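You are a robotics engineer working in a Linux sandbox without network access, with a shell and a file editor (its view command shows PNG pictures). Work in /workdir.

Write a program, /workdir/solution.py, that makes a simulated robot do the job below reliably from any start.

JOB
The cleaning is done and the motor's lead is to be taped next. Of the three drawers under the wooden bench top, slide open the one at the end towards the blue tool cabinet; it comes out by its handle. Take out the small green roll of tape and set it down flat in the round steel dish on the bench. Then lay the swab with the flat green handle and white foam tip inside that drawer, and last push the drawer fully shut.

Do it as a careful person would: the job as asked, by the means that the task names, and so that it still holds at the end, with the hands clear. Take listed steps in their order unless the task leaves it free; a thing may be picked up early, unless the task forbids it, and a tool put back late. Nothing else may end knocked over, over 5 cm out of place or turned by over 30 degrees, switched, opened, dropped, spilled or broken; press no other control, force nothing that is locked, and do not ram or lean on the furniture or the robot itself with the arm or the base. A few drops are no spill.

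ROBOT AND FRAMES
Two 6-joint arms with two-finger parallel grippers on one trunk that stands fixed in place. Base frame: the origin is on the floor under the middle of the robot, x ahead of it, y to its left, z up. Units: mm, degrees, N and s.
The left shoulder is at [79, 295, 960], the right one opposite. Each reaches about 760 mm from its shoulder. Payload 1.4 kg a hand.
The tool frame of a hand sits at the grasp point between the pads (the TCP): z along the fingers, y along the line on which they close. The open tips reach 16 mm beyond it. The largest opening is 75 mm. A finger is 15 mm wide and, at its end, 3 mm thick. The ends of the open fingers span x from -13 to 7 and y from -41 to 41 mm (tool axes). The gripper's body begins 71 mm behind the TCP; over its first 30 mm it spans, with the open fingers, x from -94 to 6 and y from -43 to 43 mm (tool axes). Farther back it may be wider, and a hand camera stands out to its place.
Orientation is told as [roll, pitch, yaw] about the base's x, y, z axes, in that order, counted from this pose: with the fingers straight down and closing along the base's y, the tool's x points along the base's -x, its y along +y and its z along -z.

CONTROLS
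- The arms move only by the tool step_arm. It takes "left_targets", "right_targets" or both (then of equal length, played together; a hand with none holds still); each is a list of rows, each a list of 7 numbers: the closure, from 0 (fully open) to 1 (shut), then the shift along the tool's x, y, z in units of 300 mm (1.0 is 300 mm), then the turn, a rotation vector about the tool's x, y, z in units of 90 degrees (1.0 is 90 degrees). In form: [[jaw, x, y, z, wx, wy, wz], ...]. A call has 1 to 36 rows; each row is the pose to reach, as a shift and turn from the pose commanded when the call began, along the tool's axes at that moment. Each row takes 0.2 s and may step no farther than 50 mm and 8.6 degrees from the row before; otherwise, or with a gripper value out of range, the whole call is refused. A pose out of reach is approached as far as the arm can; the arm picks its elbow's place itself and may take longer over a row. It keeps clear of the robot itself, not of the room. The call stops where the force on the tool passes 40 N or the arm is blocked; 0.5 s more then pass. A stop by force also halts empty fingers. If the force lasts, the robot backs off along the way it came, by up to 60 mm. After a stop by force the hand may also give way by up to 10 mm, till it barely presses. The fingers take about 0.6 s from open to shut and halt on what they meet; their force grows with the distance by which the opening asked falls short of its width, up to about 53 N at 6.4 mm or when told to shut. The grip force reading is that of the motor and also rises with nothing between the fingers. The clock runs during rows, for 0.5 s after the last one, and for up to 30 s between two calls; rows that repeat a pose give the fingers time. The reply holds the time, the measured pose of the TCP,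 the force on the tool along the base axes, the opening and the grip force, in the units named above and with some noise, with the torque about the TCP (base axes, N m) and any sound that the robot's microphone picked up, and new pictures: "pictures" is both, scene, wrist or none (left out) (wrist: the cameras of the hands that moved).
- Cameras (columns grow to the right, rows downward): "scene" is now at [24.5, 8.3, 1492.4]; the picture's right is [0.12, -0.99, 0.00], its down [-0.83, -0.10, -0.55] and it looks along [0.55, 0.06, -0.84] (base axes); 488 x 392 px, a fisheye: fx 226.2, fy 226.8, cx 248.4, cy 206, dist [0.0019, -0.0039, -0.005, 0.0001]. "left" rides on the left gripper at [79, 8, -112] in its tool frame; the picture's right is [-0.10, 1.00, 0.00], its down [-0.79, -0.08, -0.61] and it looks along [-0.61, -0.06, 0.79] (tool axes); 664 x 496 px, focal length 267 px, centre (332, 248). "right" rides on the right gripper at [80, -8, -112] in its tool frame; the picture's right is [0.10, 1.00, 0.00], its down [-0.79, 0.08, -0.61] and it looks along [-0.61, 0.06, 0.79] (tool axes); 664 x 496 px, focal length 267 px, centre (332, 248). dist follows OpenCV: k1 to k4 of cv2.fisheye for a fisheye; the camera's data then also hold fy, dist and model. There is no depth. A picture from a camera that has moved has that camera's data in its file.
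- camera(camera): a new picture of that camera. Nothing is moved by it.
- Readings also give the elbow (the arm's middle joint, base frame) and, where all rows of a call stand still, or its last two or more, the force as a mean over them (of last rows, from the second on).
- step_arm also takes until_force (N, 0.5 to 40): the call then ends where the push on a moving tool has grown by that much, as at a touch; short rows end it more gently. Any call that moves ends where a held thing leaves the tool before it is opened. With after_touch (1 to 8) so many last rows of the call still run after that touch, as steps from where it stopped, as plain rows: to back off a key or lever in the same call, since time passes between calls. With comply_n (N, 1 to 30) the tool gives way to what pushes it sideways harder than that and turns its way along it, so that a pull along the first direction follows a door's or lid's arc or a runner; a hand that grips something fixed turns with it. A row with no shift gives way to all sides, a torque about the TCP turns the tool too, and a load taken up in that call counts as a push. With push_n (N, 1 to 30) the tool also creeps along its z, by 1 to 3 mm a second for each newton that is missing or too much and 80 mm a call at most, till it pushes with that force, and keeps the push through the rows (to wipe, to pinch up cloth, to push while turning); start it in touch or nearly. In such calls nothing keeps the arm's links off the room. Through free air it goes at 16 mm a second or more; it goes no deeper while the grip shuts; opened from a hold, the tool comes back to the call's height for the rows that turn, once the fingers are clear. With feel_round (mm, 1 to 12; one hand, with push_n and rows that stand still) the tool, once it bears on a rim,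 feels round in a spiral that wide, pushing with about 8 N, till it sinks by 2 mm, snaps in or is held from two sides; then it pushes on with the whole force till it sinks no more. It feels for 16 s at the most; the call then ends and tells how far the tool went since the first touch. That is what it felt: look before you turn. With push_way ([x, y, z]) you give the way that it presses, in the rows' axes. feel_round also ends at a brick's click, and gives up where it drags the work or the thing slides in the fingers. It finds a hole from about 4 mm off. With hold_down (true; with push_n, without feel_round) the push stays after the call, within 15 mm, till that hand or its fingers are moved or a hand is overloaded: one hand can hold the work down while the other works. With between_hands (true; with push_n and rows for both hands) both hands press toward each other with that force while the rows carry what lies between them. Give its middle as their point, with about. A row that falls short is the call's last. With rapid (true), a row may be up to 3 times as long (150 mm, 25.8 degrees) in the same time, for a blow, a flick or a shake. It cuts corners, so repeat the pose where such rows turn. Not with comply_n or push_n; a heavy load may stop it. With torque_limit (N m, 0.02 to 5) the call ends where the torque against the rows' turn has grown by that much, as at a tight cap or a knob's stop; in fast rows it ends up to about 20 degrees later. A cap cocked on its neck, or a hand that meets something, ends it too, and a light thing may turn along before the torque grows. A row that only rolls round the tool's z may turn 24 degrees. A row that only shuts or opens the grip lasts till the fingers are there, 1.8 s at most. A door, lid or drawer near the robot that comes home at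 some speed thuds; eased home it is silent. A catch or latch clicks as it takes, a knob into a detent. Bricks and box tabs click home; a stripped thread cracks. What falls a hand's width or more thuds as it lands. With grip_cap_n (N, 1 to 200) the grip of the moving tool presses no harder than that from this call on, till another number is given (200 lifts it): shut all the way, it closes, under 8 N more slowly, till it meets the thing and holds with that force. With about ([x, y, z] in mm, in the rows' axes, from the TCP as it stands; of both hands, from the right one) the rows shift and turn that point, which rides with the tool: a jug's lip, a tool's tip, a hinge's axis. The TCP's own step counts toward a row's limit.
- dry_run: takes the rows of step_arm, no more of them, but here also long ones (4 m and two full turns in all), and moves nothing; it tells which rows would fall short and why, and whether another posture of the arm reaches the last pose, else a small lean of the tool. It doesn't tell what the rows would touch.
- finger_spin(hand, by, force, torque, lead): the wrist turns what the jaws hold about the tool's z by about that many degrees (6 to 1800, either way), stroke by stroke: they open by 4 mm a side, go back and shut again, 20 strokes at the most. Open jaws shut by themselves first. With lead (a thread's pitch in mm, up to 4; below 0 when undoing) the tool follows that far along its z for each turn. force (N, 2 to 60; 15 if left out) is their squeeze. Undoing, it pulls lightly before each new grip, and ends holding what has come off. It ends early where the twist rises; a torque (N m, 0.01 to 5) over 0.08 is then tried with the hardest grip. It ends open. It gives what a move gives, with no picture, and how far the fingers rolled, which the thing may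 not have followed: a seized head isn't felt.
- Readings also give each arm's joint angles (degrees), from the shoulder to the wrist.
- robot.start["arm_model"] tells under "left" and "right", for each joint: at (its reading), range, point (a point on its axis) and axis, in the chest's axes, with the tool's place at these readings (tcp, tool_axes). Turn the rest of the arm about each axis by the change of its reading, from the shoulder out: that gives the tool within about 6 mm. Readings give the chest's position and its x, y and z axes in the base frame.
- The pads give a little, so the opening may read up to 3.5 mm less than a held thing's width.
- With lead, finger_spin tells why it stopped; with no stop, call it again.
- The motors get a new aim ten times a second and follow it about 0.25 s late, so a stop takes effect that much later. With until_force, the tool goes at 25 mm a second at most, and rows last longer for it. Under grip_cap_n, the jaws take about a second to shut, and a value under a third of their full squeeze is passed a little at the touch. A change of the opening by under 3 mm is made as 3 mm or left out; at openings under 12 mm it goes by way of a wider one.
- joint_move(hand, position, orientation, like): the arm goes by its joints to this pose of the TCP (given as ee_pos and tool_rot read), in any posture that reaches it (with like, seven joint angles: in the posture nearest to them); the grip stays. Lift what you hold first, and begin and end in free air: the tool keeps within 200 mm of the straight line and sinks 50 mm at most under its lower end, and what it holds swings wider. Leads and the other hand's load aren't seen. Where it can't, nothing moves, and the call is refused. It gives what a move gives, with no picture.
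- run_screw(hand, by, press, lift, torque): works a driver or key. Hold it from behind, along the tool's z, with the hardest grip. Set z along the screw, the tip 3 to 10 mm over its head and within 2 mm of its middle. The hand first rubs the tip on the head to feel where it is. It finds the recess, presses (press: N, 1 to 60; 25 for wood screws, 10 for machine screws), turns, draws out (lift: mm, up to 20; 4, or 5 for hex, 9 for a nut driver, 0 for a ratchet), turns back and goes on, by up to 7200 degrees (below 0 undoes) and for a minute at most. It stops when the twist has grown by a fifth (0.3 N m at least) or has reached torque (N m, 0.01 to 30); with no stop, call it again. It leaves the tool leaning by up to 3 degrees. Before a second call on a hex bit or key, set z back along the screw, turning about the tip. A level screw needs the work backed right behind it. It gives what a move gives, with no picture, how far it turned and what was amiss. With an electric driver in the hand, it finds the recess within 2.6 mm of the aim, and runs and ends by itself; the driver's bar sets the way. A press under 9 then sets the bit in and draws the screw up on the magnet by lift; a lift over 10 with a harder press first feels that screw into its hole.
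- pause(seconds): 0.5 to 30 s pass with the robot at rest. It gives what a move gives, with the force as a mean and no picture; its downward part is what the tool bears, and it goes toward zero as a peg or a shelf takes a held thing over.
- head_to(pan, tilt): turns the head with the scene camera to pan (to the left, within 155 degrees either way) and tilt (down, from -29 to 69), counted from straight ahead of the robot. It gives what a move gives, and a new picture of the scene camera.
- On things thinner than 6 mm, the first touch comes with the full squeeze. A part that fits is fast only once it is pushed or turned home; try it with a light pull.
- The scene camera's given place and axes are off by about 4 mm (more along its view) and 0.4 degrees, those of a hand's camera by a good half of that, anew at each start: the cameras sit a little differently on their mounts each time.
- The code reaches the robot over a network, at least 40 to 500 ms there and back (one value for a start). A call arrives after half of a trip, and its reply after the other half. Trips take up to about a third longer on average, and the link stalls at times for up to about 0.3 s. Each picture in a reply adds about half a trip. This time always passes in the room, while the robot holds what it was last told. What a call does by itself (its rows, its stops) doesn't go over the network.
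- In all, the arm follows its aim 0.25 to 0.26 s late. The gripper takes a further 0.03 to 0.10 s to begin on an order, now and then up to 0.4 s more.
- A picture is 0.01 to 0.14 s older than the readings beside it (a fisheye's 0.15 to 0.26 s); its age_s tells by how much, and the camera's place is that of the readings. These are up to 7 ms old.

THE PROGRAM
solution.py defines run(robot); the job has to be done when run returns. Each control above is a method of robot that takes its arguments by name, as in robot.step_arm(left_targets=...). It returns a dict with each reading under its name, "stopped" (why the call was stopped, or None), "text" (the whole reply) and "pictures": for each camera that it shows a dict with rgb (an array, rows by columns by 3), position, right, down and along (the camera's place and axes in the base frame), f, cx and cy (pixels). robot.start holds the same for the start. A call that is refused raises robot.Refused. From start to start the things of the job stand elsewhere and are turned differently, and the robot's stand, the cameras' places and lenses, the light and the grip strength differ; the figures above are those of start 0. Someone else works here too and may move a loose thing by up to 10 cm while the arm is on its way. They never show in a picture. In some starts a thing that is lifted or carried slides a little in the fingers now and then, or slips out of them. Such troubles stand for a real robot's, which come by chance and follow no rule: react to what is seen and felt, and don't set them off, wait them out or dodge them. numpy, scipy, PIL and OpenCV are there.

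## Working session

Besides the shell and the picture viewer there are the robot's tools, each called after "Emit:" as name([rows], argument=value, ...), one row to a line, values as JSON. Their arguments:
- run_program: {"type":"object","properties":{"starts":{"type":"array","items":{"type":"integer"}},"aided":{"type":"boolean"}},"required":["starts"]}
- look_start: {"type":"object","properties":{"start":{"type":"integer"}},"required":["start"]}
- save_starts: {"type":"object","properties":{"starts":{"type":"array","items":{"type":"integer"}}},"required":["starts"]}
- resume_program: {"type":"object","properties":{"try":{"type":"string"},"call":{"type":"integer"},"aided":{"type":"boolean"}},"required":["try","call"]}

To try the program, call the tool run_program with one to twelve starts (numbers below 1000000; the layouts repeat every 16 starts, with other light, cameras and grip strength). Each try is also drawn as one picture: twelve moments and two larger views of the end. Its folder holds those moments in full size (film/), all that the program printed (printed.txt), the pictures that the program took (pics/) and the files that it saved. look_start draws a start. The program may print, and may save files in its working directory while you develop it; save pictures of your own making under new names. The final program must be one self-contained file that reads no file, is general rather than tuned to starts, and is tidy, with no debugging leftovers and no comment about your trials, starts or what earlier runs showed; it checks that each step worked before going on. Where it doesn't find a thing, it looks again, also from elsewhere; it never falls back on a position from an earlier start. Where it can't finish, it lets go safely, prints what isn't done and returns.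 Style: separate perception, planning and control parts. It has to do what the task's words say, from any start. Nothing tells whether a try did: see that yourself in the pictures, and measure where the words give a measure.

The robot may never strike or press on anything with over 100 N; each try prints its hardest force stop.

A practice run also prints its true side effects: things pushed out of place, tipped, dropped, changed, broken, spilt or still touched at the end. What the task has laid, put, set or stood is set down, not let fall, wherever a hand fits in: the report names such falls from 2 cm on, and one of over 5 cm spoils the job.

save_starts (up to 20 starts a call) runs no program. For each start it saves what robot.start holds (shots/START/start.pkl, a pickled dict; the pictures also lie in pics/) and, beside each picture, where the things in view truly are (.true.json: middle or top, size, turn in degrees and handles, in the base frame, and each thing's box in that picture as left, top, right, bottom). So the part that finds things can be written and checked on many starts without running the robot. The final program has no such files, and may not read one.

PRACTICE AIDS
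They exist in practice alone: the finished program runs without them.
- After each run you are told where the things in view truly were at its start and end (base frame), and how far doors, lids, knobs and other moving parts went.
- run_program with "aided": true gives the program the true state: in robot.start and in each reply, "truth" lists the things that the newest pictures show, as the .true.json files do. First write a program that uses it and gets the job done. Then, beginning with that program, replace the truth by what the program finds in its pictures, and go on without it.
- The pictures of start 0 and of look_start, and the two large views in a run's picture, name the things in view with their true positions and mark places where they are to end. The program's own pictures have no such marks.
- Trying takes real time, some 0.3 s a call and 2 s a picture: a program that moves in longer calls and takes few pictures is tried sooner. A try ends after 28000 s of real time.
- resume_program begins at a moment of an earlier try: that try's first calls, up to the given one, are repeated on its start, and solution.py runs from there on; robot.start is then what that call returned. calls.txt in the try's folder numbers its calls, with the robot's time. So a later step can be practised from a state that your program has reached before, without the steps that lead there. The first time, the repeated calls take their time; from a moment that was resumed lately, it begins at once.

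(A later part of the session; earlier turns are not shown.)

```bash
cd /workdir; ls; ls dev; wc -l src/*; cp -r src /tmp/src_v21; cat src/20_perception.py
```

```text
dev
m0.png
m1.png
pics
runs
shots
solution.py
src
start0
v.png
v2.png
v_dish.png
v_handle.png
v_swab.png
v_tape.png
a.txt
again.py
b.txt
bf.pkl
build.sh
c1.py
c2.py
cam.py
data.py
devsol.sh
e1.py
e2.py
e3.py
e4.py
ed.py
ends.py
final.py
force_askew.py
force_other.py
fromrun.py
harness.py
ik.py
kin.py
layouts.py
lint.py
logs.py
mc.py
mont.py
newfit.py
p1.py
p10.py
p2.py
p3.py
p4.py
p5.py
p6.py
p7.py
p8.py
p9.py
probe_pitch.py
replay.py
show.sh
sim.py
sol.py
spy.py
stage.py
stage_a.py
survey.py
t1.py
t10.py
t11.py
t12.py
t12b.py
t12c.py
t13.py
t14.py
t15.py
t16.py
t17.py
t18.py
t19.py
t2.py
t20.py
t21.py
t22.py
t23.py
t24.py
t25.py
t26.py
t27.py
t28.py
t29.py
t3.py
t30.py
t31.py
t32.py
t33.py
t34.py
t35.py
t36.py
t37.py
t38.py
t39.py
t4.py
t40.py
t41.py
t42.py
t43.py
t44.py
t45.py
t46.py
t47.py
t48.py
t49.py
t5.py
t50.py
t51.py
t52.py
t6.py
t7.py
t7b.py
t8.py
t9.py
uv.pkl
vp.py
x0.py
x1.py
x2.py
x3.py
x4.py
   305 src/10_base.py
   767 src/20_perception.py
   691 src/30_plan.py
   185 src/50_control.py
   487 src/60_job.py
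  2435 total


# ======================================================================================
# Perception: pictures
# ======================================================================================
# Colours are kept as logarithms, so that shade and exposure change only the first of them.

LIGHT, WARMTH, GREEN = range(3)


def ramp(values, low, high):
    return np.clip((values - low) / (high - low), 0, 1)


def soft(values, scale):
    return values / (np.abs(values) + scale)


def log_colours(rgb):
    red, green, blue = np.moveaxis(np.log(cv2.GaussianBlur(np.float32(rgb), (0, 0), 0.7) + 8), -1, 0)
    return np.dstack([(red + green + blue) / 3, red - blue, green - (red + blue) / 2])


def colour_cast(pictures):
    """The tint of the grey walls and floor, which fill most of the pictures."""
    lit = [log_colours(picture["rgb"])[(picture["rgb"].min(-1) > 40) & (picture["rgb"].max(-1) < 235)]
           for picture in pictures]
    return np.median(np.concatenate(lit), 0) * [0, 1, 1]


class View:
    """A picture with its camera. Colours are NaN where the room is not seen."""

    def __init__(self, picture, cast=0.0):
        self.position = np.array(picture["position"], float)
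        axes = np.array([picture["right"], picture["down"], picture["along"]], float).T
        self.axes = Rotation.from_matrix(axes).as_matrix()
        self.focal = np.array([picture["f"], picture.get("fy", picture["f"])])
        self.centre = np.array([picture["cx"], picture["cy"]])
        self.distortion = picture["dist"] if picture.get("model") == "fisheye" else None
        self.colours = np.float32(log_colours(picture["rgb"]) - cast)
        if self.distortion is not None:
            rows, columns = np.indices(self.colours.shape[:2])
            self.colours[np.hypot(columns - self.centre[0], rows - self.centre[1])
                         > 0.48 * self.colours.shape[1]] = np.nan

    def stretch(self, angle):
        return 1 + sum(k * angle**(2 * i + 2) for i, k in enumerate(self.distortion))

    def project(self, points):
        local = (points - self.position) @ self.axes
        if self.distortion is None:
            return local[..., :2] / np.maximum(local[..., 2:], 1.0) * self.focal + self.centre
        aside = np.maximum(np.linalg.norm(local[..., :2], axis=-1, keepdims=True), 1e-9)
        angle = np.arctan2(aside, local[..., 2:])
        return local[..., :2] / aside * angle * self.stretch(angle) * self.focal + self.centre

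    def ray(self, pixel):
        offset = (np.asarray(pixel, float) - self.centre) / self.focal
        if self.distortion is None:
            return self.axes @ unit([*offset, 1.0])
        bent = max(np.linalg.norm(offset), 1e-9)
        angle = bent / self.stretch(bent)
        return self.axes @ [*(offset / bent * np.sin(angle)), np.cos(angle)]

    def sample(self, pixels):
        flat = np.float32(pixels).reshape(-1, 2)
        padded = np.vstack([flat, np.zeros((-len(flat) % 1024, 2), np.float32)]).reshape(-1, 1024, 2)
        colours = cv2.remap(self.colours, padded, None, cv2.INTER_LINEAR, borderValue=(np.nan,) * 3)
        return colours.reshape(-1, 3)[:len(flat)].reshape(pixels.shape[:-1] + (3,))

    def hide(self, bodies, margin=3):
        """Blanks what lies behind convex bodies, each given by points in space."""
        mask = np.zeros(self.colours.shape[:2], np.uint8)
        for points in bodies:
            pixels = np.clip(self.project(points), -5000, 5000)
            cv2.fillConvexPoly(mask, cv2.convexHull(np.int32(np.round(pixels))), 1)
        self.colours[ndimage.binary_dilation(mask, iterations=margin)] = np.nan
        return self

    def hide_horizon(self):
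        """Blanks what a hand's camera sees at too flat an angle to tell its place."""
        pixels = np.dstack(np.indices(self.colours.shape[:2])[::-1])
        rays = unit(np.dstack([(pixels - self.centre) / self.focal, np.ones(pixels.shape[:2])]))
        self.colours[rays @ self.axes[2] > -0.55] = np.nan
        return self


def box_corners(low, high):
    return np.array(list(product(*zip(low, high))), float)


def circle(radius, height=0.0, count=48):
    return radius * direction(np.arange(count) * 360.0 / count) + height * UP


def bevelled_bar(start, end, width, height, bevel):
    low, high = np.array([start, -width / 2, -height / 2]), np.array([end, width / 2, height / 2])
    return np.vstack([box_corners(low + cut, high - cut) for cut in bevel * (1 - np.eye(3))])


TAPE_SOLID = np.vstack([circle(TAPE_RADIUS, sign * TAPE_HEIGHT / 2) for sign in (-1, 1)])
SWAB_HANDLE_SOLID = bevelled_bar(-SWAB_HALF, SWAB_NECK, SWAB_WIDTH, SWAB_HEIGHT, 1.8)
SWAB_FOAM_SOLID = bevelled_bar(SWAB_NECK, SWAB_HALF, FOAM_WIDTH, FOAM_HEIGHT, 2.5) + UP


def scene_view(picture, cast, postures, shift=0.0):
    """A view of the head's camera, without the robot's own parts; the shift corrects its place."""
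    view = View(picture, cast)
    bodies = [box_corners((x, y, 850.0), (x + 80.0, y + 85.0, PLATE[1][2]))
              for x in (-80.0, 0.0, 80.0) for y in np.arange(-425.0, 425.0, 85.0)]
    for side in SIDES:
        for centre, radius in zip(*body_balls(side, postures[side])):
            bodies.append(centre + circle(1.2 * radius + 6.0, count=10) @ view.axes.T)
    view.hide(bodies, margin=2)
    view.position += shift
    return view


def hand_view(picture, pose, opening, load=None):
    """A view of a hand's camera, without the gripper and what it holds."""
    fingers = finger_balls(opening)
    parts = [fingers[sign * fingers[:, 1] > 0, :3] for sign in (-1, 1)]
    parts += [box_corners((-94, -75, -150), (6, 75, -58))] + ([] if load is None else [load])
    return View(picture).hide([pose.place(part) for part in parts], margin=7)


class TopView:
    """A level rectangle of the bench frame as seen from above, pieced together from views."""

    def __init__(self, views, bench, us, vs, height, step=3.0):
        self.bench, self.step = bench, step
        self.u, self.v = np.meshgrid(np.arange(*us, step), np.arange(*vs, step))
        self.points = bench.to_base(np.dstack([self.u, self.v, np.full(self.u.shape, height)]))
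        self.colours = np.full(self.points.shape, np.nan, np.float32)
        best = np.full(self.u.shape, -np.inf)
        for view in views:
            colours = view.sample(view.project(self.points))
            facing = unit(self.points - view.position) @ view.axes[:, 2]
            better = np.isfinite(colours[..., 0]) & (facing > best)
            self.colours[better], best[better] = colours[better], facing[better]
        self.light, self.warmth, self.green = np.moveaxis(self.colours, -1, 0)
        self.seen = np.isfinite(self.light)

    def cropped(self, box):
        part = copy(self)
        for name in ("u", "v", "points", "colours", "light", "warmth", "green", "seen"):
            setattr(part, name, getattr(self, name)[box])
        return part

    def look_up(self, image, points):
        """The values of an image like this view at points, and how far outside of it these lie."""
        cells = (self.bench.to_bench(points)[..., 1::-1] - [self.v[0, 0], self.u[0, 0]]) / self.step
        within = np.clip(np.round(cells), 0, np.array(image.shape) - 1).astype(int)
        return image[within[..., 0], within[..., 1]], self.step * np.linalg.norm(cells - within, axis=-1)

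    def mean_under(self, evidence, shape, extent, least_seen=0.55):
        """Mean of the evidence under a shape laid at each place; NaN where it is mostly unseen."""
        offsets = np.arange(-int(extent / self.step), int(extent / self.step) + 1) * self.step
        kernel = np.float32(shape(*np.meshgrid(offsets, offsets)))
        total, share = (cv2.filter2D(np.float32(image), -1, kernel / kernel.sum(),
                                     borderType=cv2.BORDER_CONSTANT)
                        for image in (np.nan_to_num(evidence), self.seen))
        return np.where(share > least_seen, total / np.maximum(share, 0.01), np.nan)

    def peak(self, score):
        """The best score and its place, as the middle of the plateau around it."""
        score = np.nan_to_num(score, nan=-1.0)
        index = np.unravel_index(score.argmax(), score.shape)
        near = radial_distance(self.points, self.points[index]) < 20.0
        weights = np.maximum(score - score[index] + 0.06, 0) * near
        return score[index], np.average(self.points.reshape(-1, 3), 0, weights.ravel())


def annulus(inner, outer):
    return lambda u, v: (np.hypot(u, v) >= inner) & (np.hypot(u, v) <= outer)


def sector(inner, outer, angle):
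    def shape(u, v):
        return annulus(inner, outer)(u, v) & (np.abs(wrap(np.degrees(np.arctan2(v, u)) - angle)) < 45)
    return shape


def strip(start, end, inner, outer, angle):
    """Both sides of a line through the origin, between distances along it and from it."""
    def shape(u, v):
        along, aside, _ = np.moveaxis(np.dstack([u, v, u]) @ turn("z", angle), -1, 0)
        return (along >= start) & (along <= end) & (np.abs(aside) >= inner) & (np.abs(aside) <= outer)
    return shape


# ======================================================================================
# Perception: the bench and the cabinet, from the head's camera
# ======================================================================================

def woodenness(top):
    return (ramp(top.warmth, 0.08, 0.2) * ramp(top.warmth, 0.8, 0.6)
            * ramp(top.light, *(np.nanmedian(top.light) - [0.9, 0.5])))


def lit_wood(top):
    return np.exp(top.light) * ramp(top.warmth, 0.0, 0.35)


def find_bench(views):
    """The bench as if the job's drawer were the right one, or None."""
    step, rim = 12.0, 60.0
    top = TopView(views, Bench(np.zeros(3), 90.0), (-1800, 1812), (-1800, 1812), BENCH_TOP, step)
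    evidence = np.float32(np.nan_to_num(woodenness(top) - 0.4))
    middle = (len(evidence) // 2,) * 2
    best = (-np.inf, None)
    for heading in range(0, 360, 2):
        upright = cv2.warpAffine(evidence, cv2.getRotationMatrix2D(middle, heading - 90, 1.0),
                                 evidence.shape)
        inner, outer = (cv2.boxFilter(upright, -1, (int((BENCH_LENGTH + grow) / step) | 1,
                                                    int((BENCH_DEPTH + grow) / step) | 1),
                                      normalize=False) for grow in (0, 2 * rim))
        score = np.where(top.v > BENCH_DEPTH / 2, inner - 1.5 * (outer - inner), -np.inf)
        index = np.unravel_index(score.argmax(), score.shape)
        if score[index] > best[0]:
            origin = [top.u[index] + DRAWER_PITCH, top.v[index] - BENCH_DEPTH / 2 - BENCH_EDGE, 0.0]
            best = score[index], Bench(turn("z", heading - 90) @ origin, float(heading))
    if best[0] * step**2 < 0.2 * BENCH_LENGTH * BENCH_DEPTH:
        return None
    return best[1]


def find_cabinet(views, bench):
    """Roughly where the largest blue piece of furniture stands, or None."""
    left, right = bench.span
    best = (1500, None)
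    for view in views:
        warmth, green = view.colours[..., WARMTH], view.colours[..., GREEN]
        blue = ndimage.binary_opening((warmth < -0.55) & (green > -0.03))
        solid = ndimage.binary_opening(ndimage.binary_closing(blue, iterations=4), iterations=7)
        labels, count = ndimage.label(solid)
        for label in range(1, count + 1):
            pixels = np.argwhere(labels == label)[:, ::-1]
            ray = view.ray(pixels.mean(0))
            place = view.position + ray * (view.position[2] - 500.0) / max(-ray[2], 0.25)
            u, v, _ = bench.to_bench(place)
            if len(pixels) > best[0] and not (left < u < right and -100 < v < BENCH_DEPTH):
                best = len(pixels), place
    return best[1]


def bench_towards(bench, place):
    """The bench told by the drawer at the end towards a place."""
    if bench.to_bench(place)[0] > np.mean(bench.span):
        return bench
    return Bench(bench.to_base([-2 * DRAWER_PITCH, 0, 0]), bench.heading, -1)


def sharpen_bench(views, bench):
    """Sets the bench frame by the top's front edge and by its end next to the drawer."""
    left, right = bench.span
    top = TopView(views, bench, (left + 60, right - 30), (BENCH_EDGE - 60, BENCH_EDGE + 60),
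                  BENCH_TOP, 2.0)
    rise = np.nan_to_num(ndimage.gaussian_filter(lit_wood(top), (1.5, 5), order=(1, 0)))
    rise = np.maximum(rise, 0) / (rise.max(0) + 0.2)
    slopes, offsets = np.meshgrid(np.arange(-0.07, 0.07, 0.002), np.arange(-40.0, 40.0, 1.0))
    us = top.u[0, ::5]
    rows = (60.0 + offsets[..., None] + slopes[..., None] * us) / top.step
    columns = np.broadcast_to(np.arange(len(us)) * 5.0, rows.shape)
    best = ndimage.map_coordinates(rise, [rows, columns], order=1).sum(-1).argmax()
    bench = replace(bench, origin=bench.to_base([0, offsets.flat[best], 0]),
                    heading=bench.heading + np.degrees(np.arctan(slopes.flat[best])))
    end = bench.span[bench.end > 0]
    top = TopView(views, bench, (end - 70, end + 70), (BENCH_EDGE + 20, 380), BENCH_TOP, 2.0)
    profile = np.ma.median(np.ma.masked_invalid(lit_wood(top)), 0).filled(np.nan)
    fall = np.nan_to_num(-bench.end * ndimage.gaussian_filter1d(profile, 2.0, order=1))
    shift = top.u[0, fall.argmax()] - end if fall.max() > 1.0 else 0.0
    return replace(bench, origin=bench.to_base([shift, 0, 0]))


def find_opening(view, bench, expected):
    """How far the drawer stands out, by the edge of its dark blue front against the floor, or None.

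    That is the outermost of the edges; the rim makes another against the drawer's inside."""
    front = DRAWER_FRONT - expected
    height = FRONT_LOW if bench.to_bench(view.position)[1] < front else DRAWER_RIM
    top = TopView([view], bench, (-170, 170), (front - 50, front + 50), height, 2.0)
    fall = -ndimage.gaussian_filter1d(top.light + 2 * np.minimum(top.warmth, 0), 2.0, axis=0, order=1)
    profile = np.where(np.isfinite(fall).mean(1) > 0.25, np.ma.median(np.ma.masked_invalid(fall), 1), 0)
< truncated lines 418-606 >
...earchsorted(weights, marks, "right") - 1, ::-1] * [1, -1] + 1e-9)
    return points, normals * np.sign(np.sum(normals * view.project(pose.place(points))
                                            - normals * pixels.mean(0)))


def straight_edge(view, pose, middle, half, outside, count):
    """Points on an edge that is told by its middle, half of its run and a step to its outside."""
    points = middle + np.outer(np.linspace(-1, 1, count + 2)[1:-1], half)
    start, end, beyond = view.project(pose.place([points[0], points[-1], points[0] + outside]))
    normal = unit((end - start)[::-1] * [1, -1] + 1e-9)
    return points, np.tile(normal * np.sign(normal @ (beyond - start)), (count, 1))


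def colours_across(view, pixels, normals):
    """The colours just inside and just outside an edge."""
    return view.sample(pixels - 1.5 * normals), view.sample(pixels + 1.5 * normals)


def greenness(colours):
    """By how much green outdoes both red and blue."""
    return colours[..., GREEN] - np.abs(colours[..., WARMTH]) / 2


def tape_outline(view, pose):
    """Both edges of the green top face, which pales in a glare, and the foot and sides of the wall."""
    rings = [circle(TAPE_RADIUS, TAPE_HEIGHT / 2), circle(TAPE_CORE, TAPE_HEIGHT / 2, 24)]
    wall, wall_normals = silhouette(view, pose, TAPE_SOLID, 48)
    low = wall[:, 2] < TAPE_HEIGHT / 2 - 1
    normals = np.vstack([sign * outward(view.project(pose.place(ring)))
                         for ring, sign in zip(rings, (1, -1))] + [wall_normals[low]])

    def likeness(pixels):
        inner, outer = colours_across(view, pixels, normals)
        step, glare = inner - outer, ramp(inner[..., LIGHT], 5.1, 5.3)
        darker_wall = 0.5 * step[..., LIGHT] * ramp(outer[..., GREEN], 0.02, 0.12)
        bluer_sheen = -glare * step[..., WARMTH]
        contrast = np.max([greenness(inner) - greenness(outer), darker_wall, bluer_sheen], 0)
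        return soft(contrast, 0.15) * ramp(inner[..., GREEN] + 0.04 * glare, 0.02, 0.1)
    return np.vstack(rings + [wall[low]]), normals, likeness


def swab_outline(view, pose):
    """The green handle and the white foam tip, as far as the nearer does not hide the other."""
    points, normals = map(np.vstack, zip(silhouette(view, pose, SWAB_HANDLE_SOLID, 80),
                                         silhouette(view, pose, SWAB_FOAM_SOLID, 40)))
    pixels, is_foam = view.project(pose.place(points)), np.arange(len(points)) >= 80
    near = is_foam == ((view.position - pose.position) @ pose.axes[:, 0] > SWAB_NECK)
    shows = near | (((pixels[:, None] - pixels[near]) * normals[near]).sum(-1).max(1) > 1.0)
    points, normals, is_foam = points[shows], normals[shows], is_foam[shows]

    def likeness(pixels):
        inner, outer = colours_across(view, pixels, normals)
        step = inner - outer
        whiter = np.maximum(soft(-step[..., WARMTH], 0.1), soft(-step[..., GREEN], 0.1))
        foam = (0.65 * whiter + 0.35 * soft(step[..., LIGHT], 0.2)) * ramp(inner[..., GREEN], 0.2, 0.1)
        return np.where(is_foam, foam, soft(greenness(inner) - greenness(outer), 0.12))
    return points, normals, likeness


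def dish_outline(view, pose):
    """The rim, inside which the steel is greyer than the wood around the dish."""
    rim = circle(DISH_RADIUS, DISH_HEIGHT, 72)
    normals = outward(view.project(pose.place(rim)))
    rings = np.vstack([circle(size * DISH_RADIUS) for size in (1.5, 2.0, 2.5)])
    around = view.sample(view.project(pose.place(rings)))[:, WARMTH]
    wood = np.nanpercentile(around, 70) if np.isfinite(around).any() else np.nan

    def likeness(pixels):
        inner, outer = colours_across(view, pixels, normals)
        step = inner - outer
        return ((0.75 * soft(-step[..., WARMTH], 0.1) + 0.35 * soft(np.abs(step[..., LIGHT]), 0.2))
                * ramp(wood - inner[..., WARMTH], 0.03, 0.15))
    return rim, normals, likeness


def front_outline(view, pose):
    """The steel bar, the white label and the lower edge of the drawer's dark blue front."""
    across, _, up = np.eye(3)
    flank = HANDLE_RADIUS * unit(np.cross(across, (view.position - pose.position) @ pose.axes))
    label, (half_width, half_height) = np.array([0.0, DRAWER_FRONT, LABEL_Z - HANDLE_Z]), LABEL_HALF
    edges = [([0.0, DRAWER_FRONT, FRONT_LOW - HANDLE_Z], 110.0 * across, up, 20)]
    for sign in (-1, 1):
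        edges += [(sign * flank, 52.0 * across, sign * flank, 14),
                  (label + sign * half_height * up, half_width * across, sign * up, 14),
                  (label + sign * half_width * across, half_height * up, sign * across, 8)]
    points, normals = map(np.vstack, zip(*(straight_edge(view, pose, *edge) for edge in edges)))

    def likeness(pixels):
        inner, outer = colours_across(view, pixels, normals)
        step = inner - outer
        return 0.7 * soft(step[..., LIGHT], 0.3) + 0.5 * soft(step[..., WARMTH], 0.15)
    return points, normals, likeness


def fingers_outline(view, tool):
    """The inner and outer edges of the open fingers, against whatever lies behind them."""
    flanks = np.array([([-25.0, 38.3, -6.0], [-13.0, 1.05, -14.0], [0.0, -1.0, 0.0]),
                       ([6.0, 49.0, -21.0], [0.0, 3.6, -9.0], [0.0, 1.0, 0.0])])
    edges = [flank * [1, sign, 1] for flank in flanks for sign in (-1, 1)]
    points, normals = map(np.vstack, zip(*(straight_edge(view, tool, *edge, 16) for edge in edges)))

    def likeness(pixels):
        step = np.abs(np.subtract(*colours_across(view, pixels, normals)))
        return 0.7 * soft(step[..., LIGHT], 0.4) + 0.5 * soft(step[..., WARMTH], 0.2)
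    return points, normals, likeness


def rough_matches(view, outline, pose_of, reach):
    """The best of the outlines of some likely poses, each tried at shifts across the picture."""
    guess = pose_of(np.zeros(FREEDOMS))
    pixel = max((guess.position - view.position) @ view.axes[:, 2], 80.0) / view.focal[0]
    steps = 3.0 * np.arange(-int(reach / pixel / 3), int(reach / pixel / 3) + 1)
    shifts = np.stack(np.meshgrid(steps, steps), -1).reshape(-1, 2)
    remoteness = np.linalg.norm(shifts, axis=1) * pixel / reach
    shifts, remoteness = shifts[remoteness <= 1], remoteness[remoteness <= 1]
    matches, spreads = [], np.linspace(0, 1, 48)[:, None]**0.25
    for values in spreads * np.random.default_rng(0).normal(size=(len(spreads), FREEDOMS)):
        pose = pose_of(values)
        points, _, likeness = outline(view, pose)
        pixels = (view.project(pose.place(points)) - view.project(pose.position)
                  + view.project(guess.position) + shifts[:, None])
        score = np.nan_to_num(likeness(pixels)).mean(1) - 0.04 * remoteness**2
        matches.append((score.max(), values, points, pixels[score.argmax()]))

    def misses(tried, points, pixels):
        return np.append(0.3 * (view.project(pose_of(tried).place(points)) - pixels), tried)

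    return [optimize.least_squares(misses, values, args=(points, pixels), max_nfev=5).x
            for _, values, points, pixels in sorted(matches, key=lambda match: -match[0])[:4]]


def refine_match(view, outline, pose_of, values):
    """Draws an outline to the edges near it: its merit, the share that agrees, and the values."""
    for span in (8.0, 5.0, 3.5, 2.5):
        points, normals, likeness = outline(view, pose_of(values))
        pixels = view.project(pose_of(values).place(points))
        offsets = np.arange(-span, span + 0.1, 0.25)
        scores = likeness(pixels + offsets[:, None, None] * normals)
        seen = np.isfinite(scores).all(0)
        scores = np.nan_to_num(scores) - 0.03 * (offsets[:, None] / span)**2
        found = pixels + offsets[scores.argmax(0), None] * normals
        good = seen & (scores.max(0) > 0.3)
        if good.sum() < 10:
            return -1.0, 0.0, values

        def misses(tried):
            return ((view.project(pose_of(tried).place(points)) - found) * normals).sum(1)

        values = optimize.least_squares(
            lambda tried: np.append(0.4 * span * np.arctan(misses(tried)[good] / (0.5 * span)), tried),
            values, max_nfev=10).x
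    agrees = good & (np.abs(misses(values)) < 1.5)
    count = max(seen.sum(), 0.4 * len(seen))
    return scores.max(0)[agrees].sum() / count - 0.004 * values @ values, agrees.sum() / count, values


def fit_outline(view, outline, pose_of, reach, least_share=0.5):
    """The values that fit the picture, or None; pose_of makes a pose of values of unit spread."""
    matches = [refine_match(view, outline, pose_of, values)
               for values in rough_matches(view, outline, pose_of, reach)]
    _, agreeing, values = max(matches, key=lambda match: match[0])
    dbg("   fit", outline.__name__, _, agreeing, values)
    return values if agreeing > least_share else None


def camera_error(picture, tool):
    """By how much a hand's camera is told to sit amiss, in the tool's axes, as its open fingers show."""
    def pose_of(values):
        return tool.shifted(tool.axes @ values[:3] * 2.3)

    values = fit_outline(View(picture), fingers_outline, pose_of, 9.0, 0.6)
    return np.zeros(3) if values is None else pose_of(values).relative_to(tool).position


@dataclass(frozen=True)
class Sighting:
    """Where a thing lies for one hand, and the turn by which that hand is read askew."""
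    pose: Pose
    skew: np.ndarray = field(default_factory=lambda: np.eye(3))

    def as_seen_from(self, tool):
        return self.pose.turned(self.skew, tool.position)


def sight(view, tool, outline, expected, doubt=1.0, spin=0.0, lean=0.0):
    """A new sighting of a thing near an expected one, or None.

    The hand droops about a point behind it. The thing may lie aside, spun or leaning."""
    guess = expected.as_seen_from(tool)
    pivot = tool.position - DROOP_LEVER * tool.axes[:, 2] * [1, 1, 0]

    def droop(values):
        return rotation_matrix(doubt * 3.5 * values[:3])

    def pose_of(values):
        lying = Pose(guess.position + doubt * values[3:6] * [12.0, 12.0, 4.0 + 0.5 * lean],
                     guess.axes @ rotation_matrix(doubt * values[6:] * [lean, lean, spin]))
        return lying.turned(droop(values), pivot)

    values = fit_outline(view, outline, pose_of, 45.0 * doubt, 0.5 + 0.01 * lean)
    if values is None:
        return None
    skew = droop(values) @ expected.skew
    return Sighting(pose_of(values).turned(skew.T, tool.position), skew)


def sight_held(view, tool, thing, hold):
    """How a thing sits between the pads, which let it slide and turn only along them, or None."""
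    def pose_of(values):
        return Pose(tool.place(thing.centred(hold.position) + values[:3] * [5.0, 1.2, 5.0]),
                    tool.axes @ rotation_matrix(values[3:6] * [2.5, 8.0, 2.5]) @ hold.axes)

    values = fit_outline(view, thing.outline, pose_of, 14.0)
    return None if values is None else pose_of(values).relative_to(tool)


def search_dish(view, tool, expected):
    """Looks for the dish at its expected place and then in a ring around it."""
    for shift in (np.zeros(3), *circle(75.0, count=7)):
        seen = sight(view, tool, dish_outline, replace(expected, pose=expected.pose.shifted(shift)))
        seen = seen and sight(view, tool, dish_outline, seen, doubt=0.4)
        if seen and -20.0 < seen.pose.position[2] - BENCH_TOP < 50.0:
            return seen
    return None


def tape_in_dish(view, tool, expected):
    """Whether the tape lies flat on the floor of the dish; None if the picture does not tell."""
    dish = sight(view, tool, dish_outline, expected, doubt=0.5)
    if dish is None:
        return None
    middle = replace(dish, pose=dish.pose.shifted((DISH_FLOOR + TAPE_HEIGHT / 2) * UP))
    tape = sight(view, tool, tape_outline, middle, doubt=0.8, lean=8.0)
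    if tape is None:
        return None
    lying = tape.as_seen_from(tool).relative_to(dish.as_seen_from(tool))
    dbg("   LYING", lying.position, np.degrees(np.arccos(lying.axes[2, 2])))
    return bool(np.hypot(*lying.position[:2]) < DISH_RADIUS - TAPE_RADIUS
                and lying.axes[2, 2] > np.cos(np.radians(12.0)))


# ======================================================================================
# Perception: the two loose things
# ======================================================================================

@dataclass(frozen=True, eq=False)
class Thing:
    """A loose thing, with one way to grip it."""
    name: str
    match: Callable          # finds it in a top view
    least_match: float
    seen_at: float           # height at which it shows in a top view
    outline: Callable        # finds it close up
    spin: float              # doubt about its heading
    marks: np.ndarray        # points of it that a hand's camera should see
    balls: np.ndarray        # what it fills
    rest: float              # height of its origin as it lies
    is_round: bool
    width: float             # between the pads
    widest: float            # the same at its widest
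    opening: float           # of the fingers that come for it
    gripped_at: np.ndarray   # its origin in the tool frame
    least_tilt: float        # of the tool that holds it
    most_slant: float        # of itself when it is set down
    most_askew: int = 0      # of itself between the open fingers

    @property
    def headroom(self):
        """The rise of the tool at which the fingertips are clear of it."""
        return 2 * self.rest + 15.0

    def centred(self, position):
        """Where the closing pads take its origin from a position in the tool frame."""
        return np.array([position[0], self.gripped_at[1], position[2]])


TAPE = Thing(
    name="tape", match=tape_match, least_match=0.55, seen_at=15.0, outline=tape_outline, spin=0.0,
    marks=circle(TAPE_RADIUS, TAPE_HEIGHT / 2, 10),
    balls=np.vstack([np.c_[circle(TAPE_RADIUS - 5, z, 12), np.full(12, 5.0)] for z in (-4.5, 4.5)]),
    rest=TAPE_HEIGHT / 2, is_round=True, width=2 * TAPE_RADIUS, widest=2 * TAPE_RADIUS,
    opening=FULL_OPENING, gripped_at=np.array([-2.0, 0.0, 9.0]), least_tilt=-30.0, most_slant=30.0)
SWAB = Thing(
    name="swab", match=swab_match, least_match=0.75, seen_at=7.0, outline=swab_outline, spin=5.0,
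    marks=np.outer(np.linspace(-50, 50, 5), [1, 0, 0]) + 4 * UP,
    balls=np.array(list(product(np.linspace(6 - SWAB_HALF, SWAB_HALF - 6, 9), (-4, 4), [0], [6.0]))),
    rest=6.0, is_round=False, width=SWAB_WIDTH, widest=FOAM_WIDTH, opening=44.0,
    gripped_at=np.array([0.0, 0.0, 11.0]), least_tilt=-20.0, most_slant=10.0, most_askew=36)

# In awkward places the tape is gripped by its wall, and the swab from further askew.
OTHER_GRIPS = {
    TAPE: [replace(TAPE, width=TAPE_RADIUS - TAPE_CORE, widest=22.0, opening=40.0, least_tilt=5.0,
                   gripped_at=np.array([0.0, aside, 9.0]), most_slant=15.0) for aside in (-23.0, 23.0)],
    SWAB: [replace(SWAB, opening=FULL_OPENING, most_askew=60)]}
```

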